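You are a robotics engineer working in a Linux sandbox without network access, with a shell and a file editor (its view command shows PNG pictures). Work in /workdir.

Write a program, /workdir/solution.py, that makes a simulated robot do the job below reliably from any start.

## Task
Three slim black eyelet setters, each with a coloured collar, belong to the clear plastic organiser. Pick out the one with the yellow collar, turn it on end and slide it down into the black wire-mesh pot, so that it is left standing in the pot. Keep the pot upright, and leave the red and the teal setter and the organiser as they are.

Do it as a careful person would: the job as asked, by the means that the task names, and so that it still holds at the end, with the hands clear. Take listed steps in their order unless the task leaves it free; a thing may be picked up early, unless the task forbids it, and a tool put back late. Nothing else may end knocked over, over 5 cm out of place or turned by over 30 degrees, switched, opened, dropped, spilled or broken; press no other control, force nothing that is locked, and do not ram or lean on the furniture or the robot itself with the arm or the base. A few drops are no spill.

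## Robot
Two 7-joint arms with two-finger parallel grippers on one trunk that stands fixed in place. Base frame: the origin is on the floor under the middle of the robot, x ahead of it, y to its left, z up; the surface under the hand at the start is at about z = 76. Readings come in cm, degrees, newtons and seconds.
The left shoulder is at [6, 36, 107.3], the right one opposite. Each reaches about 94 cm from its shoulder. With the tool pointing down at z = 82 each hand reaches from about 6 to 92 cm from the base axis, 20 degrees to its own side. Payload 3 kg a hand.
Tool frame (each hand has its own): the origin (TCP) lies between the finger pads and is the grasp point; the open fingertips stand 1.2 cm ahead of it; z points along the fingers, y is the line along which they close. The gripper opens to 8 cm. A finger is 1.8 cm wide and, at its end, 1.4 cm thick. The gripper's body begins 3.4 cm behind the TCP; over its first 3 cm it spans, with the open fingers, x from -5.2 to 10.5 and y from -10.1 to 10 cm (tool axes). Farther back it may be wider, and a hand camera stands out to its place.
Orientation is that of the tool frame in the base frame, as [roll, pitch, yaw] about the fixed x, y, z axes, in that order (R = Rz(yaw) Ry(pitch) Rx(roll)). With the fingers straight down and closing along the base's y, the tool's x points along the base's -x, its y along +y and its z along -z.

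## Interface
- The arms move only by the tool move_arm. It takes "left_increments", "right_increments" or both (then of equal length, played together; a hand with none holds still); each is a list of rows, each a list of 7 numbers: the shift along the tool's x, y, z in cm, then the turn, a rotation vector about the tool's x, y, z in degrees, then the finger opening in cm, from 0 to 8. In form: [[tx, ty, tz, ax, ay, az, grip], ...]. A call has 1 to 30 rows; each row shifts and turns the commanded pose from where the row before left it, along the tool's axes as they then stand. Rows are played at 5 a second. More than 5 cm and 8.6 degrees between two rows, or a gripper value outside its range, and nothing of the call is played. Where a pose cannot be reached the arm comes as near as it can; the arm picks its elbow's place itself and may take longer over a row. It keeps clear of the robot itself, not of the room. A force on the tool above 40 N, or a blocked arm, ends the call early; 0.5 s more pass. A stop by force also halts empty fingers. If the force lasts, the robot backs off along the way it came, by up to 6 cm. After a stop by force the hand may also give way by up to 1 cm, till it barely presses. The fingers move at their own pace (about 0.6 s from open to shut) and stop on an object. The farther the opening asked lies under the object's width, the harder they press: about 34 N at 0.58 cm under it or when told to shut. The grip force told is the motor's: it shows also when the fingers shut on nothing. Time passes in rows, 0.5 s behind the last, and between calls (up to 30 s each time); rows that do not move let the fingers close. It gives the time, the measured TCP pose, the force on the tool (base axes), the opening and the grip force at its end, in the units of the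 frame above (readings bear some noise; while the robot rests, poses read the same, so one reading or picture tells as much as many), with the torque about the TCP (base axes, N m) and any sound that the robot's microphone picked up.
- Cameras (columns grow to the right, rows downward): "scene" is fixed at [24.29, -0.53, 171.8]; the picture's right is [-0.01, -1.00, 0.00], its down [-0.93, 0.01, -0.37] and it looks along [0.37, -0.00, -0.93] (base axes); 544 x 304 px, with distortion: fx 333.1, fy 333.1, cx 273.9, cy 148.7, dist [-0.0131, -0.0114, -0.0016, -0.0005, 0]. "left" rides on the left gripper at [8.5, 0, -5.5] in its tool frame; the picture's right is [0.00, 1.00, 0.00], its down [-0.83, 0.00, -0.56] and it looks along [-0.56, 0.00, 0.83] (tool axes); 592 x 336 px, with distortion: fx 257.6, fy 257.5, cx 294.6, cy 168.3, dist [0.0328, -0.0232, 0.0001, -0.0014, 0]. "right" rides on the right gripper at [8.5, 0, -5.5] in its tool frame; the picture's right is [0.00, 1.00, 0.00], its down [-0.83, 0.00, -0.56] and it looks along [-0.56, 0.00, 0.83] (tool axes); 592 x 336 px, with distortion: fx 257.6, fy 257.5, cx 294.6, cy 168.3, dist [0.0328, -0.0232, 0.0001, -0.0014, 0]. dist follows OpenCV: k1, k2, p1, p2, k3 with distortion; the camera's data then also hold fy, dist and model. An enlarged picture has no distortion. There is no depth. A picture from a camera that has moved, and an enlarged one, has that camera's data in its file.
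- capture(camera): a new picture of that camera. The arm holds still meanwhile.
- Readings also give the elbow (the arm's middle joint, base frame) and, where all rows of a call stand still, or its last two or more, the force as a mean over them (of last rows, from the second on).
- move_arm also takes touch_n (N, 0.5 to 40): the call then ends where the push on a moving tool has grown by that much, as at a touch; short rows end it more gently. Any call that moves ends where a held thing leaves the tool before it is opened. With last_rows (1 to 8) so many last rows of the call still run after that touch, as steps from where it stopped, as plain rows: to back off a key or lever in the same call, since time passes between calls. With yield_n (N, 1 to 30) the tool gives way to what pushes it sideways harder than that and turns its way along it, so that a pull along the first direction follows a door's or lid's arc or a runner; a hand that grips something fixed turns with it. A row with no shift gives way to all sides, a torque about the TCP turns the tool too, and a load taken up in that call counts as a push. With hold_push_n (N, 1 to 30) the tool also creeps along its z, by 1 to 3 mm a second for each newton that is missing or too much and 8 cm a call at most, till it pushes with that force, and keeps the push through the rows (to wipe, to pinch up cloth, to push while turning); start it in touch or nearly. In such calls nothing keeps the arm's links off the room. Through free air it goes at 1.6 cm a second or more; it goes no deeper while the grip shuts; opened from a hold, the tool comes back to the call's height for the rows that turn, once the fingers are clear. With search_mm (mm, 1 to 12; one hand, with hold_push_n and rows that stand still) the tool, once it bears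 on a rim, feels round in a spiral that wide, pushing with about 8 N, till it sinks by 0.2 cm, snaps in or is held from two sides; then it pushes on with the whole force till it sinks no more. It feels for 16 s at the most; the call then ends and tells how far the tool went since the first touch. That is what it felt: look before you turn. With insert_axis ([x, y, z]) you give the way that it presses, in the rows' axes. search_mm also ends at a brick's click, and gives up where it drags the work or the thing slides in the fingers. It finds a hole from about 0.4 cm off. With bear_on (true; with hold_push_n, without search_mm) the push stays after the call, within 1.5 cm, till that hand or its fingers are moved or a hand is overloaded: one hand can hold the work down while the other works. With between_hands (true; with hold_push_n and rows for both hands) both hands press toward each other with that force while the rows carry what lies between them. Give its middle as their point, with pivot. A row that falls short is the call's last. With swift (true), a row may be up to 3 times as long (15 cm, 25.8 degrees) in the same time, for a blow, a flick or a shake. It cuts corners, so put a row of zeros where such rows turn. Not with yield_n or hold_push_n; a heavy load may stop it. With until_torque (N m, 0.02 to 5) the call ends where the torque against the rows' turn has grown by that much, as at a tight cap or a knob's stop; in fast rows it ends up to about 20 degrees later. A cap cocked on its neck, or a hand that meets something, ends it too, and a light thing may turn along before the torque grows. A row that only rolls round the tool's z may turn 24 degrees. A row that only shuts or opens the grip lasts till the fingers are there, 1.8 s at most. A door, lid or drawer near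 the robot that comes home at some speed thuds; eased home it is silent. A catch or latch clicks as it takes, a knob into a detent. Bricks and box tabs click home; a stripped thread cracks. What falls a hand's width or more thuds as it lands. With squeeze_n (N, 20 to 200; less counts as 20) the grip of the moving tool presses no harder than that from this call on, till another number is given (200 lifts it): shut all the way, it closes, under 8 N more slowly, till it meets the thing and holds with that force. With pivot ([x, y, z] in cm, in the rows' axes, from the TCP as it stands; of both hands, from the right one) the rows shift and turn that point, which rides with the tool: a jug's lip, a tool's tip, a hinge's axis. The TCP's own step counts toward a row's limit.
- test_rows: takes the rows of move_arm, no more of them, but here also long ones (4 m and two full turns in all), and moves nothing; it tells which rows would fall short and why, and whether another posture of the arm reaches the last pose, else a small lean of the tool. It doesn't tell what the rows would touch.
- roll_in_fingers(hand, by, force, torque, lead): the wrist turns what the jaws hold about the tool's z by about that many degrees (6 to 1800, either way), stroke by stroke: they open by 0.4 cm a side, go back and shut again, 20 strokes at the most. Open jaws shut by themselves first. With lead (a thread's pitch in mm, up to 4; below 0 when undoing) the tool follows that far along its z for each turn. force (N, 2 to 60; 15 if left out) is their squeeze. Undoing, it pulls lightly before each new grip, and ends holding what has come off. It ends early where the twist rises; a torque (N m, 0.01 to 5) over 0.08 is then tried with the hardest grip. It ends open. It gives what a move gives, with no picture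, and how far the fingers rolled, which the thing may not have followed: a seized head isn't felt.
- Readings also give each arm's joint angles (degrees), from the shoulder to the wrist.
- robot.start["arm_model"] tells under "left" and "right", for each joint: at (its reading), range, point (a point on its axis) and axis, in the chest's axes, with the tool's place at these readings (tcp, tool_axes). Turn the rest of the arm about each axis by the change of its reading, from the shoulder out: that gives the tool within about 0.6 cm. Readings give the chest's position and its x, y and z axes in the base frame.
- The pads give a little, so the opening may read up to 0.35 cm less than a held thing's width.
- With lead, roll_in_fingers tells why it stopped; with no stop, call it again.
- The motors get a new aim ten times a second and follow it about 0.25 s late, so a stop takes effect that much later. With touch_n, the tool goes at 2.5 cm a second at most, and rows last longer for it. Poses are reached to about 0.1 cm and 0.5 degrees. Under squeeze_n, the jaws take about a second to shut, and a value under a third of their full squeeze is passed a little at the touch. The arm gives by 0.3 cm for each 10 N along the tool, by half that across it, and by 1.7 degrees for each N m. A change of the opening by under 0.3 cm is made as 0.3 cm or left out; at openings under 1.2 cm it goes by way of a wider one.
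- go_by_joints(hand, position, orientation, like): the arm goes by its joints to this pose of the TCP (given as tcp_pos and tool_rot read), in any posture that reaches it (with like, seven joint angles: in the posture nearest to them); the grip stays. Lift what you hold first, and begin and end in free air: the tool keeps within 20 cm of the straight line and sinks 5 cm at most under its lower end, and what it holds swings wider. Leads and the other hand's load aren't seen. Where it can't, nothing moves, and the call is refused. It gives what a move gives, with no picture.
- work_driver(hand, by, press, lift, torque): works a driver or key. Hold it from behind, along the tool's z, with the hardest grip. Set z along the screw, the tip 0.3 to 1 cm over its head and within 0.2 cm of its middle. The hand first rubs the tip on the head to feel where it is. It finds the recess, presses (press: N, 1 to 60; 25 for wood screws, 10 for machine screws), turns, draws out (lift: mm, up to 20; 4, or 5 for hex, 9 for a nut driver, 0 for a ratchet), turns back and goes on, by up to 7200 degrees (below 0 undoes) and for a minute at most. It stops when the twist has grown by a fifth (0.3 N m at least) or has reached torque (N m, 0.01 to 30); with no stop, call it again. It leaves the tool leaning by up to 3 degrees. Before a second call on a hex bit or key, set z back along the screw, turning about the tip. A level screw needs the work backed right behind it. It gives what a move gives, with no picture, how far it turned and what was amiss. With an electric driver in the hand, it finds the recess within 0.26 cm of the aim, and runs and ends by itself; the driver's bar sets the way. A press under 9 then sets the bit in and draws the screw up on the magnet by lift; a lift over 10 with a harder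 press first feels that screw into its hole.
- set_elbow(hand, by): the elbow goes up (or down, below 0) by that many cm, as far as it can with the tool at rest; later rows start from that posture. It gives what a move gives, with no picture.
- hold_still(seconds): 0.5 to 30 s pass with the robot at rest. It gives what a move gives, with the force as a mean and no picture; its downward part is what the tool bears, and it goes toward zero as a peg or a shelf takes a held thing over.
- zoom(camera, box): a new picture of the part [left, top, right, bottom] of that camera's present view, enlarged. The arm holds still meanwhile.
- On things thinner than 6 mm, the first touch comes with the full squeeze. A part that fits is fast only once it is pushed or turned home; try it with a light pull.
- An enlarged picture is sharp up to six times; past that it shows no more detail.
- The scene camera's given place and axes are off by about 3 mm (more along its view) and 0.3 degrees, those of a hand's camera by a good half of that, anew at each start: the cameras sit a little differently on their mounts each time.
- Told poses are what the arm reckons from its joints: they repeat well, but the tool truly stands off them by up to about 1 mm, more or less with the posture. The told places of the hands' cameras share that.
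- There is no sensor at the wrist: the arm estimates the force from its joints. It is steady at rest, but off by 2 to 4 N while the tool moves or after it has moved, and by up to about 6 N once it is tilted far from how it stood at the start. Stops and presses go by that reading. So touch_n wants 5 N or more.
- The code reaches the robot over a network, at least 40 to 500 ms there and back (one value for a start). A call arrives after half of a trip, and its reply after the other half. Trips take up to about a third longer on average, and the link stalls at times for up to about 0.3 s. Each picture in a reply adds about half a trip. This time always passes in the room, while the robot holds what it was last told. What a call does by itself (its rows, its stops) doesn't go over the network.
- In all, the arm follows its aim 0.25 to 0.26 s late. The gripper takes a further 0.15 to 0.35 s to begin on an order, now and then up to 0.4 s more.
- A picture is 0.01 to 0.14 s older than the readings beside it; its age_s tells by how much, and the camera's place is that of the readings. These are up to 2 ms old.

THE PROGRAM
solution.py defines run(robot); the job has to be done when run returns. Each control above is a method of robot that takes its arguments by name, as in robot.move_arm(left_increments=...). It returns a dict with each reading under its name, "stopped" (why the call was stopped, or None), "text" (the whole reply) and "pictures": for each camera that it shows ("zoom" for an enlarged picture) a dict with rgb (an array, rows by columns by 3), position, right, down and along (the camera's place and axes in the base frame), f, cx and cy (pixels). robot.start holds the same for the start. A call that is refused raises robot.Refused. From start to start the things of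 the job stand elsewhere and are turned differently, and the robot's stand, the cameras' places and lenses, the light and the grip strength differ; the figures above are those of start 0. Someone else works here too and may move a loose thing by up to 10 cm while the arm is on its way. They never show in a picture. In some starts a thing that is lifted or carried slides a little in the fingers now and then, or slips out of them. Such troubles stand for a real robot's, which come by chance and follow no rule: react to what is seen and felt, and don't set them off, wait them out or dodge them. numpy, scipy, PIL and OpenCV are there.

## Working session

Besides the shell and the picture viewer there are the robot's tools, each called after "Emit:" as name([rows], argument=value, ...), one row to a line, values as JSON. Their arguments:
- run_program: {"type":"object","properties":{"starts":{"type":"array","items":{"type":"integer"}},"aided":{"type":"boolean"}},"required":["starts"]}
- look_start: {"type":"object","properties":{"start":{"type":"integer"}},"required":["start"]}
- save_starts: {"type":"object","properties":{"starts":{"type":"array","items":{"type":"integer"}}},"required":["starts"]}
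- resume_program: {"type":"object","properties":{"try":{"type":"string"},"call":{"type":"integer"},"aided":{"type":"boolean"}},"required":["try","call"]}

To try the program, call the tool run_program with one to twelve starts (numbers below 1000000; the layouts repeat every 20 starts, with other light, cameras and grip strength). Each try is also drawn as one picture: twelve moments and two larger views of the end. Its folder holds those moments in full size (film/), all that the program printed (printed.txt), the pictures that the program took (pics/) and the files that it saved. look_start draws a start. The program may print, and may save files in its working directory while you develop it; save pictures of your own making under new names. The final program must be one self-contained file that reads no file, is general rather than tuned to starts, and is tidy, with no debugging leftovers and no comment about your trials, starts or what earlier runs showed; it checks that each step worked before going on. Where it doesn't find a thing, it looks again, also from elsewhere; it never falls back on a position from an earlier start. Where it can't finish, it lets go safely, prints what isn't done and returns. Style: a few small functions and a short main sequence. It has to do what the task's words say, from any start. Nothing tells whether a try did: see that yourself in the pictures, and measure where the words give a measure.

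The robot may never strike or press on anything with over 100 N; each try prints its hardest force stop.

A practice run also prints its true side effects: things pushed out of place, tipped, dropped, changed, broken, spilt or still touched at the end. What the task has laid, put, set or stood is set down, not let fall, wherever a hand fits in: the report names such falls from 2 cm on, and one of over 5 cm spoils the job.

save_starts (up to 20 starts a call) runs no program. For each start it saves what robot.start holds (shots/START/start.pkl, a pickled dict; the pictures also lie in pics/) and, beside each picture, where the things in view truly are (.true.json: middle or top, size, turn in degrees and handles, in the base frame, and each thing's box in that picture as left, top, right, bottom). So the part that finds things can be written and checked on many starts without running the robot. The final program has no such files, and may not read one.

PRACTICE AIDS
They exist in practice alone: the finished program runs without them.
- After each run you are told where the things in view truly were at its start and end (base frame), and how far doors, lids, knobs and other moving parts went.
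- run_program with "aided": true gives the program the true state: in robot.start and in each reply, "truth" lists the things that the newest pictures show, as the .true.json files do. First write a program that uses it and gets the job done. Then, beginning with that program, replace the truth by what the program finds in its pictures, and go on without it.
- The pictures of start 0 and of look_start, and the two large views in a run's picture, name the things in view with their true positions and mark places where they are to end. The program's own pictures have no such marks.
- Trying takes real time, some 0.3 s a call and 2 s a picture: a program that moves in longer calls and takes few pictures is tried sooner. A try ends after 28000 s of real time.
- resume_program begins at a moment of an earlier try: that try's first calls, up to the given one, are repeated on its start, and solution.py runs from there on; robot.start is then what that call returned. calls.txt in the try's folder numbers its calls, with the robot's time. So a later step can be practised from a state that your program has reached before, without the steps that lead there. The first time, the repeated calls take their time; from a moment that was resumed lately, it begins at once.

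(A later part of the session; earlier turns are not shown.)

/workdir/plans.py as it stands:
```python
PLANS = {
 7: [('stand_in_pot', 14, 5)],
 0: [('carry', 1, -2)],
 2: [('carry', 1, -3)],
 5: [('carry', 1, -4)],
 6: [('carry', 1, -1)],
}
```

```bash
cd /workdir && ls && cat build.sh && cat part_see.py
```

```text
brief.py
build.sh
dev.py
explore_aided.py
lg.sh
part_dev.py
part_move.py
part_move_b.py
part_move_old.py
part_see.py
part_see_b.py
part_see_old.py
pics
plans.py
plans_a.py
runs
sheet.py
shots
solution.py
start0
t1.py
t10.py
t11.py
t12.py
t13.py
t2.py
t3.py
t4.py
t5.py
t6.py
t7.py
t8.py
t9.py
v
#!/bin/sh
if [ "$1" = final ]; then cat part_see.py part_move.py | grep -v '# DEV' > solution.py; else cat part_see.py part_move.py part_dev.py plans.py > solution.py; fi
python -c "import solution" && wc -l solution.py
"""Stand the yellow-collared eyelet setter in the wire-mesh pot.

One hand picks the setter up by its middle and passes it to the other, which takes
it end-on by its grip, lowers it to the pot's floor and lets go.  Lengths are in cm.
"""
from collections import namedtuple
from contextlib import suppress
from itertools import product

import cv2
import numpy as np
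from scipy import ndimage
from scipy.spatial.transform import Rotation

TABLE_Z = 76.0
POT_RADIUS, POT_HEIGHT, POT_FLOOR = 3.9, 9.8, 0.35
ORGANISER_DEPTH, ORGANISER_WIDTH, ORGANISER_HEIGHT, LID_SLOPE = 16.6, 29.6, 5.4, 0.73
# The setter's parts: from and to (measured from its tip), and radius.
COLLAR, SPRING, GRIP = (0.8, 2.85, 0.69), (3.3, 9.3, 0.47), (9.7, 11.8, 0.69)
COLLAR_AT, LENGTH = 1.82, 12.5
X, Y, Z = np.eye(3)

DOWN = Rotation.from_rotvec(np.pi * Y)
CAMERA, SIGHT = np.array([8.5, 0, -5.5]), np.array([-0.56, 0, 0.83])
# Points on the gripper's body, camera and fingers, and in the space that they sweep on the way down.
GRIPPER = np.array([[x, y, -3.4] for x in np.linspace(-5.2, 10.5, 7) for y in range(-10, 11, 2)
                    if x < 5.3 or abs(y) < 5] + [[x, y, -1] for x in (-0.9, 0.9) for y in (-3, 3)])
SWEPT = np.vstack([GRIPPER - back * Z for back in range(0, 13, 3)])
CARRY_Z, CLEAR_Z = 95.0, 100.0
SEARCH_PLACES = (73, 6), (51, -10), (52, 20), (73, -20), (59, -34), (73, 30)
POT_LIKELY, POT_SURE = 0.42, 0.56
SETTER_GLIMPSED, SETTER_LIKELY, SETTER_SURE = 0.2, 0.26, 0.38
ROUNDS = 20

# A hold is the distance from the tip, the depth in the jaws, the angle from the tool's z
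# to the tip and the offset sideways.
END_HOLD = np.array([11.2, 0, 0, 0])
# A grasp is the distance from the tip, the hand's lean along the setter, its lean sideways,
# and whether its camera is on the tip's side (1) or the grip's.  The first is the plainest.
GRASPS = np.array(list(product((5, 7, 1.5, 11.1), (0, -0.3, 0.3, 0.65), (0, -0.15, 0.15, -0.3, 0.3), (1, -1))))
GRASP_WEIGHTS = np.array([0.15, 1.5, 1.5, 0.4])

Setter = namedtuple("Setter", "collar axis score")  # the axis runs from tip to grip
Pot = namedtuple("Pot", "foot score")


def unit(v):
    return v / np.maximum(np.linalg.norm(v, axis=-1, keepdims=True), 1e-9)


def point_on(setter, distance):
    """The point of the setter's axis at this distance from its tip."""
    return setter.collar + (distance - COLLAR_AT) * setter.axis


def ring(radius, count):
    angle = np.arange(count) * 2 * np.pi / count
    return radius * np.stack([np.cos(angle), np.sin(angle), 0 * angle], -1)


# ---------------------------------------------------------------- seeing

class View:
    """A picture with its camera, as maps of log brightness, blackness, texture and yellowness."""

    def __init__(self, picture):
        self.position = np.asarray(picture["position"], float)
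        self.axes = np.array([picture[k] for k in ("right", "down", "along")], float)
        self.focal = np.array([picture["f"], picture.get("fy", picture["f"])])
        self.centre = np.array([picture["cx"], picture["cy"]])
        self.k1, self.k2 = picture.get("dist", (0, 0))[:2]
        log = np.log(cv2.GaussianBlur(picture["rgb"].astype(np.float32), (0, 0), 0.6) + 5)
        self.light = log.mean(axis=2)
        self.black = np.clip((np.median(self.light) - self.light - 0.1) / 0.7, 0, 1)
        detail = np.abs(self.light - cv2.GaussianBlur(self.light, (0, 0), 1.2))
        self.texture = np.tanh(cv2.GaussianBlur(detail, (0, 0), 1.0) / 0.1)
        tint = log[..., :2] - log[..., 1:]
        tint -= np.clip(np.median(tint, axis=(0, 1)), -0.05, 0.1)
        red, yellow = tint[..., 0], tint[..., 1]
        self.yellow = (np.clip((yellow - 0.1) / 0.35, 0, 1)
                       * np.clip(2 - np.abs(red - 0.23 * yellow) / 0.09, 0, 1)
                       * np.clip((self.light - 3.3) / 0.4, 0, 1))

    def sample(self, image, points):
        """The image's values at points of the room; NaN outside the picture."""
        local = (points - self.position) @ self.axes.T
        flat = local[..., :2] / np.maximum(local[..., 2:], 1e-3)
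        r2 = np.minimum((flat ** 2).sum(-1, keepdims=True), 2)
        pixel = flat * (1 + self.k1 * r2 + self.k2 * r2 ** 2) * self.focal + self.centre
        return ndimage.map_coordinates(image, [pixel[..., 1], pixel[..., 0]], order=1, cval=np.nan)

    def ray(self, pixel):
        flat = (pixel - self.centre) / self.focal
        r2 = flat @ flat
        return unit(np.append(flat / (1 + self.k1 * r2 + self.k2 * r2 ** 2), 1) @ self.axes)

    def pixel_size(self, points):
        return np.linalg.norm(points - self.position, axis=-1, keepdims=True) / self.focal[0]


def outline_step(view, image, collars, axes, part, blur):
    """Image just inside minus just outside the outline of a part, for many poses at once."""
    start, end, radius = part
    middle = collars + ((start + end) / 2 - COLLAR_AT) * axes
    sight = unit(middle - view.position)
    side = unit(np.cross(axes, sight))
    ahead = np.cross(sight, side)
    bulge = np.cross(side, axes) * np.sign(-(axes * sight).sum(-1, keepdims=True))
    half = (end - start) / 2 * axes
    gap = np.maximum(1.2 * view.pixel_size(middle), blur)
    places = [(k * half + s * radius * side, s * side)
              for k in np.linspace(-0.75, 0.75, 3 if part != SPRING else 9) for s in (-1, 1)]
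    if part != SPRING:
        places += [(e * (half + 0.8 * radius * bulge) + s * 0.55 * radius * side, e * ahead)
                   for e in (-1, 1) for s in (-1, 1)]
    edge, normal = np.moveaxis(np.array(places), 1, 0)
    return np.nan_to_num(view.sample(image, middle + edge - np.minimum(gap, radius) * normal)
                         - view.sample(image, middle + edge + gap * normal))


def part_scores(view, collars, axes, blur):
    """How well a yellow collar, and a dark spring and grip, show at these poses (0 to 1 each)."""
    collar = outline_step(view, view.yellow, collars, axes, COLLAR, blur).mean(0)
    spring, grip = (np.tanh(-outline_step(view, view.light, collars, axes, part, blur) / 0.4).mean(0)
                    for part in (SPRING, GRIP))
    black = outline_step(view, view.black, collars, axes, GRIP, blur).mean(0)
    coils = outline_step(view, view.texture, collars, axes, SPRING, blur + 0.3).mean(0)
    return np.maximum(collar, 0), np.maximum(0.15 * spring + 0.45 * coils + 0.2 * grip + 0.3 * black, 0)


def setter_score(views, collars, axes, blur):
    collar, body = np.moveaxis([part_scores(v, collars, axes, blur) for v in views], 1, 0)
    return ((collar + body) / 4 + collar * body / 2).mean(0)


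def climb(score, guess, spread, rounds=20):
    """The parameters near a guess that maximise score(parameters, blur), and their score."""
    random = np.random.default_rng(0)
    best, cover = np.asarray(guess, float), np.diag(np.square(spread))
    for blur in np.geomspace(0.45, 0.03, rounds):
        tries = np.vstack([best, random.multivariate_normal(best, cover, 400)])
        elite = tries[np.argsort(score(tries, blur))[-40:]]
        cover = 0.8 * np.cov(elite.T) + 0.25 * cover
        best = elite.mean(0)
    return best, float(score(best[None], 0.2)[0])


def refine_setter(views, guess):
    """The best fit near a guess; a setter close to the table is taken to lie on it."""
    def score(poses, blur):
        return setter_score(views, poses[:, :3], unit(poses[:, 3:]), blur)
    pose, spread = np.append(guess.collar, guess.axis), np.repeat([0.4, 0.07], 3)
    if all(point_on(guess, end)[2] < TABLE_Z + 2 for end in (0, LENGTH)):
        pose[2::3], spread[2::3] = (TABLE_Z + COLLAR[2], 0), 0
    pose, value = climb(score, pose, spread)
    return Setter(pose[:3], unit(pose[3:]), value)


def yellow_spots(views, count):
    """Places over the work area at which the views agree on a yellow spot of a collar's size."""
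    spots = []
    for view in views:
        yellow = cv2.GaussianBlur(view.yellow, (0, 0), 1.2)
        labels, n = ndimage.label(yellow > 0.4)
        for row, column in ndimage.center_of_mass(yellow, labels, range(1, n + 1)):
            ray = view.ray(np.array([column, row]))
            line = view.position + np.arange(6, 120, 0.4)[:, None] * ray
            line = line[np.all(np.abs(line - [60, -2, TABLE_Z + 7]) < [31, 40, 7], axis=1)]
            if len(line) == 0:
                continue
            value = 0
            for other in views:
                core, around = (other.sample(other.yellow, line[:, None] + ring(r, 8) @ other.axes)
                                for r in (0.35, 1.8))
                value += np.sqrt(np.maximum(np.nan_to_num(core.mean(1) - 1.5 * around.mean(1)), 0))
            spots.append((value.max(), line[value.argmax()]))
    kept = []
    for _, spot in sorted(spots, key=lambda s: -s[0]):
        if all(np.linalg.norm(spot - other) > 1 for other in kept):
            kept.append(spot)
    return kept[:count]


def find_setter(views, ignore=()):
    """The best-fitting setter in these views, or None."""
    height = np.linspace(-1, 1, 2000)
    turn = np.arange(2000) * np.pi * (3 - np.sqrt(5))
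    axes = np.stack([np.cos(turn), np.sin(turn), 0 * turn], -1) * np.sqrt(1 - height ** 2)[:, None]
    axes[:, 2] = height
    guesses = []
    for spot in yellow_spots(views, 12):
        if all(np.linalg.norm(spot - place) > 2 for place in ignore):
            value = setter_score(views, spot[None], axes, 0.5)
            value[spot[2] + (LENGTH - COLLAR_AT) * height < TABLE_Z - 1] = 0
            guesses.append(Setter(spot, axes[value.argmax()], value.max()))
    fits = [refine_setter(views, g) for g in sorted(guesses, key=lambda g: -g.score)[:3]]
    return max(fits, key=lambda fit: fit.score, default=None)


def pot_score(view, feet, blur):
    """From 0 to 1: a thin dark rim above a dark round floor, for pots at these places."""
    def light(radius, height):
        outward = ring(1, 32)
        return view.sample(view.light, feet[:, None] + radius * outward + height * Z)

    def darker(dark, bright):
        return np.nan_to_num(np.tanh((bright - dark) / 0.3)).mean(1)

    gap = (0.25 + np.maximum(blur, 1.2 * view.pixel_size(feet)))[:, None]
    rim = light(POT_RADIUS, POT_HEIGHT - 0.3)
    outer = darker(rim, light(POT_RADIUS + gap, POT_HEIGHT - 0.3))
    inner = darker(rim, light(POT_RADIUS - gap, POT_HEIGHT - 0.3))
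    floor = darker(light(POT_RADIUS - gap / 2, POT_FLOOR), light(POT_RADIUS + gap, POT_FLOOR))
    middle = darker(light(POT_RADIUS / 2, POT_FLOOR), light(POT_RADIUS * 2, POT_FLOOR))
    return (np.maximum(outer, 0) * np.maximum(floor + middle, 0) / 2) ** 0.5 * 0.7 + 0.6 * inner


def find_pot(view, middle, reach):
    """The best-fitting pot within reach of a point."""
    def score(places, blur):
        return pot_score(view, np.column_stack([places, np.full(len(places), TABLE_Z)]), blur)
    steps = np.arange(-reach, reach, 0.5)
    grid = np.stack(np.meshgrid(middle[0] + steps, middle[1] + steps), -1)
    guess = grid.reshape(-1, 2)[np.argmax([score(row, 0.4) for row in grid])]
    place, value = climb(score, guess, [0.3, 0.3], rounds=6)
    return Pot(np.append(place, TABLE_Z), value)


def fit_held(views, tool, guess):
    """The setter's pose in the fingers.  The pads leave it free to slide along its axis and to
    turn between them."""
    def poses(holds):
        ahead = np.sin(holds[:, 2:3]) * X + np.cos(holds[:, 2:3]) * Z
        collars = (holds[:, :1] - COLLAR_AT) * ahead + holds[:, 1:2] * np.cross(ahead, Y) + holds[:, 3:] * Y
        return tool.shifted(collars).position, -tool.rotation.apply(ahead)

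    def score(holds, blur):
        seen = sum(sum(part_scores(v, *poses(holds), blur)) for v in views)
        return seen - 0.03 * (((holds - guess) / [1.0, 0.15, 0.12, 0.5]) ** 2).sum(1)
    hold, value = climb(score, guess, [0.8, 0.15, 0.2, 0.15])
    collar, axis = poses(hold[None])
    return Setter(collar[0], axis[0], value), hold
```

```bash
cd /workdir && cat part_move.py && cat part_dev.py plans.py
```

```text
# ---------------------------------------------------------------- moving

class Trouble(Exception):
    """A step did not work out."""


class Pose(namedtuple("Pose", "position rotation")):
    def shifted(self, offset):
        """The pose moved along its own axes."""
        return Pose(self.position + self.rotation.apply(offset), self.rotation)

    def raised(self, height):
        return Pose(self.position + max(0, height - self.position[2]) * Z, self.rotation)


class Hand:
    """One arm with its fingers and its camera.  Both hands share the newest reading."""

    def __init__(self, robot, name, reading):
        self.robot, self.name, self.reading = robot, name, reading
        self.side = 1 if name == "left" else -1
        self.opening, self.hold = 8.0, None

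    def pose(self):
        turn = Rotation.from_euler("xyz", self.reading[self.name + "_tool_rot"], degrees=True)
        return Pose(np.array(self.reading[self.name + "_tcp_pos"]), turn)

    def holds(self):
        return self.opening == 0 and 0.6 < self.reading[self.name + "_grip_width"] < 1.8

    def off(self, pose):
        return np.linalg.norm(self.pose().position - pose.position)

    def unwound(self, pose):
        """A pose as position, lean and yaw, with the yaw counted within the wrist's range."""
        turn = pose.rotation * DOWN.inv()
        least = -np.pi - 1.4 * self.side
        yaw = least + (2 * np.arctan2(*turn.as_quat()[2:]) - least) % (2 * np.pi)
        lean = (turn * Rotation.from_rotvec(-yaw * Z)).as_rotvec()
        return np.array([*pose.position, *lean[:2], yaw])

    def rows(self, poses, step, turn):
        """Rows that lead straight from pose to pose, in steps of so many cm and radians."""
        path = self.unwound(self.pose())[None]
        for goal in map(self.unwound, poses):
            count = np.linalg.norm((goal - path[-1]).reshape(2, 3), axis=1) / [step, turn]
            path = np.vstack([path[:-1], np.linspace(path[-1], goal, int(count.max()) + 2)])
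        facing = Rotation.from_rotvec(path[:, 3:] * (X + Y)) * Rotation.from_rotvec(path[:, 3:] * Z) * DOWN
        shifts = facing[:-1].inv().apply(np.diff(path[:, :3], axis=0))
        turns = np.degrees((facing[:-1].inv() * facing[1:]).as_rotvec())
        return np.column_stack([shifts, turns, np.full(len(turns), self.opening)]).tolist()

    def reaches(self, *poses):
        reply = self.robot.test_rows(**{self.name + "_increments": self.rows(poses, 30, 0.6)})
        if "every row is in reach" not in reply["text"]: say("NOREACH", self.name, reply["text"][:200].replace("\n", " "))  # DEV
        return "every row is in reach" in reply["text"]

    def play(self, rows, **options):
        self.reading.update(self.robot.move_arm(**{self.name + "_increments": rows}, **options))

    def move(self, *poses, step=4.0, turn=0.12, **options):
        """Go through these poses in straight lines; False if the hand was stopped or fell short."""
        dev_before(self, poses, step, turn, options)  # DEV
        rows, held = self.rows(poses, step, turn), self.holds()
        for first in range(0, len(rows), 30):
            self.play(rows[first:first + 30], **options)
            note(self, "move", *poses[-1])  # DEV
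            if held and not self.holds():
                raise Trouble("the setter slipped out of the fingers")
            if self.reading["stopped"]:
                return False
        return self.off(poses[-1]) < 1

    def travel(self, *poses):
        """Go through free air by way of these poses."""
        for pose in poses:
            if not self.move(pose):
                raise Trouble(f"the {self.name} hand was held up ({self.reading['stopped'] or 'out of reach'})")

    def rise(self, height=CLEAR_Z):
        if self.pose().position[2] < height - 1:
            self.move(self.pose().raised(height), step=2)

    def park(self):
        aside = Pose(np.array([40, 40 * self.side, CLEAR_Z + 6]), DOWN)
        if self.off(aside) > 1:
            self.rise()
            self.travel(aside)

    def set_fingers(self, *openings):
        """Move the fingers through these openings in turn."""
        self.opening = openings[-1]
        self.play([[0] * 6 + [float(opening)] for opening in (*openings, self.opening)])
        note(self, "fingers")  # DEV

    def look(self):
        reply = self.robot.capture(camera=self.name)  # DEV
        note(self, "look", reply=reply)  # DEV
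        return View(reply["pictures"][self.name])  # DEV
        return View(self.robot.capture(camera=self.name)["pictures"][self.name])


def in_order(hands, y=0):
    """The loaded hand first, or else the one on this side of the table."""
    return sorted(hands, key=lambda hand: (not hand.holds(), -hand.side * (y + 5)))


def holding_pose(tip, ahead, across, hold):
    """The tool pose for a setter that is held so, has its tip here and points ahead,
    with the fingers closing along across."""
    distance, depth, angle, aside = hold
    across = unit(across)
    frame = Rotation.from_matrix(np.column_stack([np.cross(across, ahead), across, ahead]))
    return Pose(tip - frame.apply([-depth, aside, distance]), frame * Rotation.from_rotvec(-angle * Y))


def grasp_pose(setter, grasp):
    """The tool pose and the hold for picking the setter up in one of the GRASPS."""
    distance, lean, roll, flip = grasp
    axis = setter.axis
    hold = np.array([distance, 0.7 * flip, flip * (np.pi / 2 - 0.2 * np.arcsin(axis[2])) - lean, 0])
    across = Rotation.from_rotvec(roll * axis).apply(flip * np.cross(Z, axis))
    return holding_pose(point_on(setter, 0), -axis, across, hold), hold


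def unlike(grasp):
    """How much each of the GRASPS differs from this one."""
    return np.abs(GRASPS - grasp) @ GRASP_WEIGHTS


class Table:
    """What is known of the table: the pot and how far the hands have slid it, the setter as it lay
    in the organiser's lid and as it was last seen, and how unpromising each grasp is on it there."""

    def __init__(self):
        self.pot = self.in_lid = self.setter = self.costs = None
        self.pot_shift = np.zeros(3)

    def note_setter(self, setter):
        if self.setter is None or np.linalg.norm(setter.collar - self.setter.collar) > 3:
            self.costs = unlike(GRASPS[0])
        self.in_lid, self.setter = self.in_lid or setter, setter

    def organiser_top(self, points):
        """The height of the organiser, or of its sloping lid, under these points; 0 beside it."""
        tip, uphill = point_on(self.in_lid, 0), unit(self.in_lid.axis * (X + Y))
        behind, left = (points - tip) @ uphill, (points - tip) @ np.cross(Z, uphill)
        top = TABLE_Z + ORGANISER_HEIGHT + LID_SLOPE * np.maximum(behind - 2, 0)
        return np.where((behind > -ORGANISER_DEPTH) & (np.abs(left - 3.8) < ORGANISER_WIDTH / 2), top, 0)

    def clear_grasps(self, foot):
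        """Which grasps keep the gripper off the table, the organiser and a pot at this place."""
        points = np.array([grasp_pose(self.setter, grasp)[0].shifted(SWEPT).position for grasp in GRASPS])
        over_pot = np.linalg.norm((points - foot)[..., :2], axis=-1) < POT_RADIUS + 0.6
        ground = np.maximum(TABLE_Z + POT_HEIGHT * over_pot, self.organiser_top(points))
        return np.all(points[..., 2] > ground + 0.3, axis=1)

    def roomiest_pot_place(self):
        """The pot's place, or one on the bare table away from the setter that suits the fingers better."""
        foot = self.pot.foot
        away = min(((foot - point_on(self.setter, d)) * (X + Y) for d in range(13)), key=np.linalg.norm)
        places = [place for place in foot + ring(11, 12) if (place - foot) @ away >= 0 and abs(place[1]) < 39
                  and 21 < (point_on(self.in_lid, 0) - place)[0] < 40]
        return max([foot] + places, key=lambda place: self.clear_grasps(place) @ np.exp(-self.costs))

    def open_place(self, height):
        """A point over the bare front of the table, well away from the organiser and the pot."""
        y = max(self.pot.foot[1] + 24, 4) if self.pot.foot[1] < 3 else self.pot.foot[1] - 24
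        return np.array([np.clip(self.in_lid.collar[0] - 33, 42, 50), y, TABLE_Z + height])


# ---------------------------------------------------------------- the steps

def look_at(hands, target, distance, stances):
    """Views of a point; each stance is an offset to the hand's own side and a tilt forward."""
    hand, other = in_order(hands, target[1])
    other.park()
    hand.rise()
    hand.opening = 0 if hand.holds() else 8
    views = []
    for offset, tilt in stances:
        aimed = Pose(target + offset * hand.side * Y, Rotation.from_rotvec(-tilt * Y) * DOWN)
        hand.move(aimed.shifted(-CAMERA - distance * SIGHT).raised(CARRY_Z))
        views.append(hand.look())
    return views


def survey(hands, place):
    return look_at(hands, np.array([*place, TABLE_Z]), 43, ((8, 0), (-8, 0)))


def locate_pot(hands, pot):
    """Search the table for the pot, beginning where it last stood, if that is known."""
    for place in ([pot.foot[:2]] if pot else []) + sorted(SEARCH_PLACES):
        pot = max((find_pot(view, view.position + 17 * X, 26) for view in survey(hands, place)),
                  key=lambda fit: fit.score)
        say("pot?", pot=pot)  # DEV
        if pot.score > POT_SURE:
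            return pot
    raise Trouble("no upright pot was found")


def sightings(hands):
    """Search the table and look closely at each likely place; yields setters with their views."""
    tried = []
    for place in SEARCH_PLACES:
        views = survey(hands, place)
        for _ in range(2):
            guess = find_setter(views, tried)
            say("setter?", setter=guess)  # DEV
            if guess is None or guess.score < SETTER_GLIMPSED:
                break
            tried.append(guess.collar)
            target = np.minimum(point_on(guess, 4), [85, np.inf, np.inf])
            tilt = np.clip((target[0] - 63) / 55, 0, 0.4)
            close = look_at(hands, target, 26, ((-7, tilt), (7, tilt), (7, tilt - 0.35)))
            setter = find_setter(close)
            say("close", setter and [float(setter_score([v], setter.collar[None], setter.axis[None], 0.2)[0]) for v in close] or [], setter=setter)  # DEV
            if setter and setter.score > SETTER_LIKELY:
                yield setter, close


def locate_setter(hands):
    """The first sure sighting, or else the best one."""
    likely = []
    for setter, views in sightings(hands):
        if setter.score > SETTER_SURE:
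            return setter, views
        likely.append((setter, views))
    if not likely:
        raise Trouble("the yellow setter was not found")
    return max(likely, key=lambda sighting: sighting[0].score)


def hand_for(hands, *poses):
    """A hand that can go through these poses, with the other one out of its way, or None."""
    pair = in_order(hands, poses[-1].position[1])
    for hand, other in (pair, pair[::-1]):
        other.park()
        if hand.reaches(*poses):
            return hand
    return None


def try_grasp(hands, setter, views, grasp):
    """Look once more from just above, then take the setter.  False if that does not work."""
    pose, _ = grasp_pose(setter, grasp)
    near = pose.shifted(-8 * Z)
    hand = hand_for(hands, near.raised(CARRY_Z), near, pose)
    if hand is None:
        return False
    hand.opening = 2.4
    hand.travel(near.raised(CARRY_Z), near)
    view = hand.look()
    setter = refine_setter(views + [view] * 3, setter)
    say("inspect", [float(setter_score([v], setter.collar[None], setter.axis[None], 0.2)[0]) for v in views + [view]], setter=setter)  # DEV
    if np.max(part_scores(view, setter.collar[None], setter.axis[None], 0.2)) < SETTER_LIKELY:
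        raise Trouble("the setter is no longer where it was")
    pose, hand.hold = grasp_pose(setter, grasp)
    hand.move(pose.shifted(-4 * Z), step=1, touch_n=6)
    hand.move(pose, step=0.25, touch_n=5)
    if hand.off(pose) < 1.3:
        hand.set_fingers(1.9, 1.4, 0)
    if hand.holds():
        hand.rise(pose.position[2] + 5)
    else:
        hand.set_fingers(2.4)
        hand.move(near, step=2)
        hand.rise(CARRY_Z)
    return hand.holds()


def slide_pot(hands, table, shift):
    """Pinch the pot's rim, on a side that is free, and slide the pot along the table."""
    pot = find_pot(look_at(hands, table.pot.foot, 32, [(0, -0.3)])[0], table.pot.foot, 13)
    hand, _ = in_order(hands, table.pot.foot[1])
    say("slide", shift, pot=pot)  # DEV
    for side in (Y, -Y):
        rim = Pose(pot.foot + POT_RADIUS * side + POT_HEIGHT * Z, DOWN)
        hand.opening = 2.6
        hand.travel(rim.raised(CARRY_Z))
        if hand.move(rim, step=0.5, touch_n=6):
            hand.set_fingers(1.8, 0)
            hand.move(Pose(rim.position + shift + 0.15 * Z, DOWN), step=0.6, turn=0.1)
            hand.set_fingers(2.6)
            hand.rise()
            table.pot = find_pot(hand.look(), pot.foot + shift / 2, 15)
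            say("slid", pot=table.pot)  # DEV
            table.pot_shift += table.pot.foot - pot.foot
            return
        hand.rise(CARRY_Z)


def pick_up(hands, table):
    """Try the plainest grasp that has room, and then ones unlike those that failed."""
    setter, views = locate_setter(hands)
    table.note_setter(setter)
    clear = table.clear_grasps(table.pot.foot)
    say("clear", clear.sum())  # DEV
    for _ in range(min(clear.sum(), 6)):
        grasp = GRASPS[clear][table.costs[clear].argmin()]
        say("grasp", grasp)  # DEV
        likeness = np.exp(-unlike(grasp) / 0.3)
        table.costs += 0.25 * likeness
        if try_grasp(hands, setter, views, grasp):
            return
        table.costs += 1.75 * likeness
    shift = table.roomiest_pot_place() - table.pot.foot
    if shift.any():
        slide_pot(hands, table, shift)
    raise Trouble("the fingers could not get at the setter")


def carry(hand, table, goal):
    """Take the setter to a pose over the bare table.  It crosses the organiser low and crosswise,
    so that it cannot fall down into one of the long compartments."""
    here = hand.pose()
    if table.organiser_top(here.position):
        yaw = hand.unwound(here)[5]
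        turn = np.clip(hand.unwound(goal)[5] - yaw, -np.pi / 2, np.pi / 2) * (abs(np.cos(yaw)) > 0.7)
        crosswise = here.rotation * Rotation.from_rotvec(-turn * Z)
        hand.move(Pose(here.position - 2 * X, crosswise).raised(TABLE_Z + 13),
                  Pose(goal.position, crosswise).raised(CARRY_Z), turn=0.42, swift=True)
    hand.rise(CARRY_Z)
    hand.travel(goal)


def lay_down(hand, table):
    """Put the setter on the bare table, as flat as the hold allows."""
    angle = hand.hold[2]
    ahead = unit(hand.side * Y * (1 if angle > -0.6 else -1) - max(0, 0.9 - abs(angle)) * Z)
    tip = table.open_place(0) + 6 * ahead * Y
    above, near, below = (holding_pose(tip + up * Z, ahead, hand.side * X, hand.hold) for up in (18, 3, -1))
    carry(hand, table, above)
    hand.travel(near)
    hand.move(below, step=0.25, touch_n=5)
    hand.set_fingers(3)
    hand.move(hand.pose().shifted(-4 * Z), step=2)
    hand.rise()


def hand_over(giver, taker, table):
    """Pass the setter on, so that it points out of the taker's fingers."""
    ahead = unit(giver.side * Y - Z)
    tip = table.open_place(20) + 6 * ahead
    carry(giver, table, holding_pose(tip, ahead, np.cross(ahead, Z), giver.hold))
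    pose = holding_pose(tip, ahead, np.cross(X, ahead), END_HOLD)
    taker.opening, views = 4.4, []
    for offset in ([4, -6.4 * giver.side, -4], [8, -2 * giver.side, -6]):
        taker.travel(pose.shifted(offset))
        views.append(taker.look())
    setter, giver.hold = fit_held(views, giver.pose(), giver.hold)
    say("held", giver.hold, setter=setter)  # DEV
    pose = holding_pose(point_on(setter, 0), -setter.axis, np.cross(setter.axis, X), END_HOLD)
    if giver.holds() and taker.move(pose.shifted(-4 * Z)) and taker.move(pose, step=0.5, touch_n=6):
        taker.set_fingers(0)
    if taker.holds():
        taker.hold = END_HOLD
        giver.set_fingers(4)
        giver.travel(giver.pose().shifted(-14 * Z))
    else:
        taker.set_fingers(4.4)
        taker.move(pose.shifted(-8 * Z))
        taker.park()


def standing_pose(hand, foot, height):
    """The tool pose that has the setter's tip this high over the pot's floor, and the setter
    leaning a little, so that it settles against the far rim."""
    return holding_pose(foot + 0.5 * X + (POT_FLOOR + height) * Z, -unit(Z + 0.1 * X), Y, hand.hold)


def stand_in_pot(hand, pot):
    hand.travel(Pose(hand.pose().position + 2 * Z, DOWN))
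    for _ in range(4):
        hand.travel(standing_pose(hand, pot.foot, POT_HEIGHT + 3))
        view = hand.look()
        _, hand.hold = fit_held([view], hand.pose(), END_HOLD)
        say("held", hand.hold, setter=_)  # DEV
        pot = find_pot(view, pot.foot, 13)
        say("over", pot=pot)  # DEV
        if pot.score < POT_LIKELY:
            raise Trouble("the pot is no longer where it was")
        if hand.off(standing_pose(hand, pot.foot, POT_HEIGHT + 3)) < 0.9:
            break
    else:
        raise Trouble("the setter could not be brought over the pot")
    free = hand.move(standing_pose(hand, pot.foot, 2), step=0.5, touch_n=6)
    around = find_pot(hand.look(), pot.foot, 13)
    say("around", pot=around)  # DEV
    if not free or np.linalg.norm(around.foot - pot.foot) > 1.2:
        raise Trouble("the setter did not go into the pot")
    if hand.move(standing_pose(hand, pot.foot, -2), step=0.2, touch_n=5):
        raise Trouble("the pot's floor was not felt")
    hand.set_fingers(2.6)
    hand.rise()


def stands_in(hands, pot):
    """Whether the pot is seen upright, with the yellow collar down on its floor."""
    views = look_at(hands, pot.foot, 32, ((-4, -0.3), (0, -0.3), (4, -0.3)))
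    pot = find_pot(views[1], pot.foot, 13)
    inside = [spot for spot in yellow_spots(views, 8)
              if np.linalg.norm((spot - pot.foot)[:2]) < POT_RADIUS and spot[2] < TABLE_Z + 5]
    say("verify", [s - pot.foot for s in inside], [[float(v.sample(v.yellow, s[None])[0]) for v in views] for s in inside], pot=pot)  # DEV
    return pot.score > POT_LIKELY and any(sum(v.sample(v.yellow, s[None]) > 0.2 for v in views) > 1 for s in inside)


def move_setter(hands, table):
    """Take the job on from wherever it stands.  A setter that is held awkwardly is laid
    down, to be picked up afresh."""
    if not any(hand.holds() for hand in hands):
        pick_up(hands, table)
    hand, other = in_order(hands)
    if hand.hold[0] < 6 and hand.hold[2] > 1.2:
        hand_over(hand, other, table)
    hand, _ = in_order(hands)
    if not hand.holds():
        raise Trouble("the setter slipped out of the fingers")
    if abs(hand.hold[2]) < 0.6:
        stand_in_pot(hand, table.pot)
    else:
        lay_down(hand, table)


def withdraw(hands, table):
    """Leave both hands empty, open and clear of the table."""
    for hand in in_order(hands):
        with suppress(Trouble, hand.robot.Refused):
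            if hand.holds():
                lay_down(hand, table)
            hand.park()


def finished(hands, table):
    """Look at how things stand and take the next step; True if nothing was left to do."""
    table.pot = locate_pot(hands, table.pot)
    if any(hand.holds() for hand in hands) or not stands_in(hands, table.pot):
        move_setter(hands, table)
    elif np.linalg.norm(table.pot_shift) > 2:
        slide_pot(hands, table, -table.pot_shift)
    else:
        return True
    return False


def run(robot):
    reading = dict(robot.start)
    hands = Hand(robot, "left", reading), Hand(robot, "right", reading)
    note(hands[0], "look", reply=robot.start)  # DEV
    table, done = Table(), False
    for _ in range(ROUNDS):
        try:
            done = finished(hands, table)
        except (Trouble, robot.Refused) as trouble:
            print("Looking afresh:", trouble)
            say("TROUBLE", str(trouble))  # DEV
        if done:
            break
    withdraw(hands, table)
    print("Done." if done else "Not done: the yellow setter was not seen standing in the pot, in the pot's own place.")


# DEV-BEGIN
import pickle
TRUTH, LOG, OUT = {}, [], []
def _truth(r):
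    T = r.get('truth', []); T = T['things'] if isinstance(T, dict) else T
    s = ''
    for t in T:
        TRUTH[t['name']] = t
        if t['name'] in ('yellow eyelet setter', 'tool pot'): s += f" {t['name'][:4]}{t['centre']} {t['yaw']}/{t['tilt']}"
        if t['name'] == 'bead organiser': s += f" org {t['centre'][:2]}{t['yaw']}"
    return s
def note(hand, tag, position=None, rotation=None, reply=None):
    r = reply or hand.reading; p, R = hand.pose(); s = f"{hand.reading['time_s']:5.1f} {hand.name[0]} {tag} {np.round(p,1).tolist()}"
    if position is not None: s += f" err {np.linalg.norm(p-position):.2f} {np.degrees((R.inv()*rotation).magnitude()):.1f}"
    s += f" w {hand.reading[hand.name+'_grip_width']}" + _truth(r)
    if tag != 'look' and r.get('stopped'): s += ' STOP ' + r['stopped'][:150]
    if tag != 'look' and 'sound' in r.get('text', ''): s += ' SOUND ' + r['text'][r['text'].index('sound'):][:80].replace('\n', ' ')
    if tag == 'look': LOG.append(dict(n=len(OUT), cam=hand.name, T=dict(TRUTH), pics=r['pictures'], pose=(p, R), hold=hand.hold))
    OUT.append(s)
def say(tag, *values, setter=None, pot=None):
    s = f"      {tag} " + ' '.join(str(np.round(v, 2).tolist()) if not isinstance(v, str) else v for v in values)
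    if setter:
        s += f" mid {np.round(point_on(setter,4.65),1).tolist()} ax {np.round(setter.axis,2).tolist()} score {setter.score:.2f}"
        if 'yellow eyelet setter' in TRUTH:
            e = point_on(setter, 4.65) - TRUTH['yellow eyelet setter']['centre']; a = e @ setter.axis
            s += f" ERR ax {a:.2f} lat {np.linalg.norm(e-a*setter.axis):.2f}"
    if pot:
        s += f" pot {np.round(pot.foot[:2],1).tolist()} score {pot.score:.2f}"
        if 'tool pot' in TRUTH: s += f" ERR {np.linalg.norm(pot.foot[:2]-TRUTH['tool pot']['centre'][:2]):.2f}"
    OUT.append(s)
FORCE = []
def dev_before(hand, poses, step, turn, options):
    """FORCE entries: (function name, minimum move length, fraction or cm before the end)"""
    import inspect
    pose = poses[-1]
    if FORCE and hand.holds():
        where = [f.function for f in inspect.stack()]
        name, least, k = FORCE[0]
        if name in where and hand.off(pose) >= least:
            FORCE.pop(0)
            k = k if k <= 1 else 1 - k / hand.off(pose)
            rows = hand.rows(poses, step, turn); n = len(rows)
            i = max(0, int(round(k * n)) - 1) if k >= 0 else int(-k) - 1
            rows = rows[:i] + [r[:6] + [2.2] for r in (rows[i:] + [[0] * 7] * 3)[:3]] + [[0] * 7]
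            hand.play(rows[:30], **options); hand.play([[0] * 7] * 2)
            note(hand, 'FORCED'); raise Trouble('forced drop')
_run = run
def run(robot):
    global ROUNDS
    ROUNDS = 10
    SCENARIO(robot)
    try: _run(robot)
    finally:
        open('log.txt', 'w').write('\n'.join(OUT) + '\n'); pickle.dump(LOG, open('log.pkl', 'wb'))
def SCENARIO(robot):
    key = [round(float(v), 1) for v in robot.start['left_tcp_pos'][:2]]
    FORCE[:] = PLAN(key)
    OUT.append(f'      plan {FORCE}')
KEYS = [[54.84, 25.88], [50.7, 15.68], [60.3, 29.94], [54.45, 17.78], [53.69, 9.39], [56.53, 22.89], [57.61, 28.36], [55.47, 19.19], [58.35, 17.4], [60.61, 17.66], [51.82, 14.75], [56.55, 22.24], [64.92, 22.89], [63.08, 18.98], [65.81, 10.69], [54.44, 34.57], [59.08, 15.76], [51.96, 19.58], [63.29, 24.92], [64.6, 13.43]]
def PLAN(key):
    d = np.linalg.norm(np.array(KEYS) - key, axis=1)
    return list(PLANS.get(int(d.argmin()), [])) if d.min() < 0.15 else []
PLANS = {
 7: [('stand_in_pot', 14, 5)],
 0: [('carry', 1, -2)],
 2: [('carry', 1, -3)],
 5: [('carry', 1, -4)],
 6: [('carry', 1, -1)],
}
```

```bash
cd /workdir && cat lg.sh && cat brief.py && ls runs | tail -12 && for s in 0 2 5 26; do echo == $s; ./lg.sh runs/016_start$s 0 1000 'move|look|fingers' | cut -c1-190 | head -70; done
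```

```text
#!/bin/sh
# lg.sh run from to [pattern to drop]
sed -E 's/ org .*(STOP|SOUND)/ \1/; s/ org .*//; s/, /,/g; s/eyelet|: the//g; s/,80.9\] [-0-9.]+\/0/]/; s/\.0([],/])/\1/g' runs/$1/log.txt | awk -v a=$2 -v b=$3 '{t=substr($0,1,5)+0; if(t>0)T=t; if(T>=a&&T<=b)print}' | grep -vE "${4:-zzzz}" | cut -c1-175
import sys,glob,re
for d in sorted(glob.glob(f'runs/{sys.argv[1]}_start*'),key=lambda d:int(d.split('start')[1])):
    L=open(d+'/log.txt').read().splitlines()
    print('==',d, [l[:5] for l in L if l[4].isdigit()][-1], re.findall(r'yell.*?/\d+ tool.*?/\d+',' '.join(L[-4:]))[-1:])
    for l in L:
        if 'TROUBLE' in l or 'UNWIND' in l or 'FORCED' in l or ('STOP' in l and 'changed by' not in l) or 'SOUND' in l or (len(sys.argv)>2 and re.search(sys.argv[2],l)): print('  ',re.sub(r'tool\[.*?/\d+|lid \S+|stopped in ','',l.strip())[:140])
014_start7
015_start0
015_start2
015_start31
015_start5
015_start7
016_start0
016_start2
016_start26
016_start31
016_start5
016_start7
== 0
== 2
== 5
== 26sed: can't read runs/runs/016_start0/log.txt: No such file or directory
sed: can't read runs/runs/016_start2/log.txt: No such file or directory
sed: can't read runs/runs/016_start5/log.txt: No such file or directory
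sed: can't read runs/runs/016_start26/log.txt: No such file or directory
```

```bash
cd /workdir && python brief.py 016 'slid|grasp|clear'
```

```text
== runs/016_start0 176.0 ['yell[52.8, -4.7, 81.0] -73.0/14 tool[51.1, -4.7, 80.9] -84.0/0']
   clear 63
   grasp [5.0, 0.0, 0.0, 1.0]
   48.6 l FORCED [79.5, 6.0, 89.5] w 0.0 yell[79.0, 6.1, 81.8] 0.0/90  org [70.0, 10.0]-90.0
   TROUBLE forced drop
   clear 8
   grasp [5.0, 0.0, 0.3, 1.0]
   grasp [1.5, 0.0, 0.3, 1.0]
== runs/016_start2 150.5 ['yell[44.4, -3.1, 81.0] -75.0/12 tool[42.5, -3.0, 80.9] 17.0/0']
   clear 59
   grasp [5.0, 0.0, 0.0, 1.0]
   44.6 l FORCED [76.1, 7.7, 90.1] w 0.0 yell[79.0, 6.1, 81.8] 0.0/90  org [70.0, 10.0]-90.0
   TROUBLE forced drop
   clear 8
   grasp [5.0, 0.0, 0.3, 1.0]
   grasp [1.5, 0.0, 0.3, 1.0]
== runs/016_start5 204.1 ['yell[54.5, -1.1, 81.0] 168.0/13 tool[52.8, -1.1, 80.9] 13.0/0']
   clear 57
   grasp [5.0, 0.0, 0.0, 1.0]
   59.7 l FORCED [73.0, 13.8, 90.6] w 0.0 yell[78.8, 12.1, 82.1] 176.0/88  org [70.0, 15.0]-90.0
   TROUBLE forced drop
   clear 8
   grasp [5.0, 0.0, 0.3, 1.0]
   grasp [1.5, 0.0, 0.3, 1.0]
== runs/016_start7  86.0 ['yell[49.6, -13.8, 81.0] 17.0/15 tool[49.8, -12.1, 80.9] 60.0/0']
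   clear 69
   grasp [5.0, 0.0, 0.0, 1.0]
   70.0 r FORCED [50.8, -12.0, 100.2] w 0.0 yell[49.6, -13.8, 81.0] 17.0/15  org [70.1, 5.0]-90.0
   TROUBLE forced drop
== runs/016_start26 286.3 ['yell[51.4, -3.4, 81.0] 149.0/14 tool[49.7, -3.7, 80.9] 158.0/0']
   clear 66
   grasp [5.0, 0.0, 0.0, 1.0]
   65.6 r move [47.5, 4.6, 100.8] err 8.93 2.4 w 0.0 yell[49.4, 4.2, 77.1] -134.0/91  org [65.0, 10.0]-90.0 STOP row 4 (right hand): the held t
   TROUBLE the setter slipped out of the fingers
   clear 3
   grasp [1.5, -0.3, 0.0, 1.0]
   152.1 l move [47.1, 6.6, 82.3] err 0.12 0.2 w 0.0 yell[49.2, 4.4, 76.7] -140.0/90  org [65.0, 10.0]-90.0 STOP row 3 (left hand): the held th
   TROUBLE the setter slipped out of the fingers
   clear 3
   grasp [1.5, -0.3, 0.0, 1.0]
== runs/016_start31 105.8 ['yell[50.2, -14.4, 80.9] 179.0/16 tool[48.8, -14.6, 80.9] -18.0/0']
   clear 70
   grasp [5.0, 0.0, 0.0, 1.0]
```

```bash
cd /workdir && python - <<'E'
s=open('plans.py').read()
s=s[:s.index('PLANS = {')]+"""PLANS = {
 7: [('stand_in_pot', 14, 7)],
 11: [('stand_in_pot', 14, 8)],
 8: [('stand_in_pot', 14, 6.5)],
 0: [('stand_in_pot', 14, 9)],
 3: [('stand_in_pot', 14, 7.5)],
 4: [('stand_in_pot', 14, 8.5)],
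}
"""
open('plans.py','w').write(s)
E
./build.sh
```

```text
777 solution.py
```

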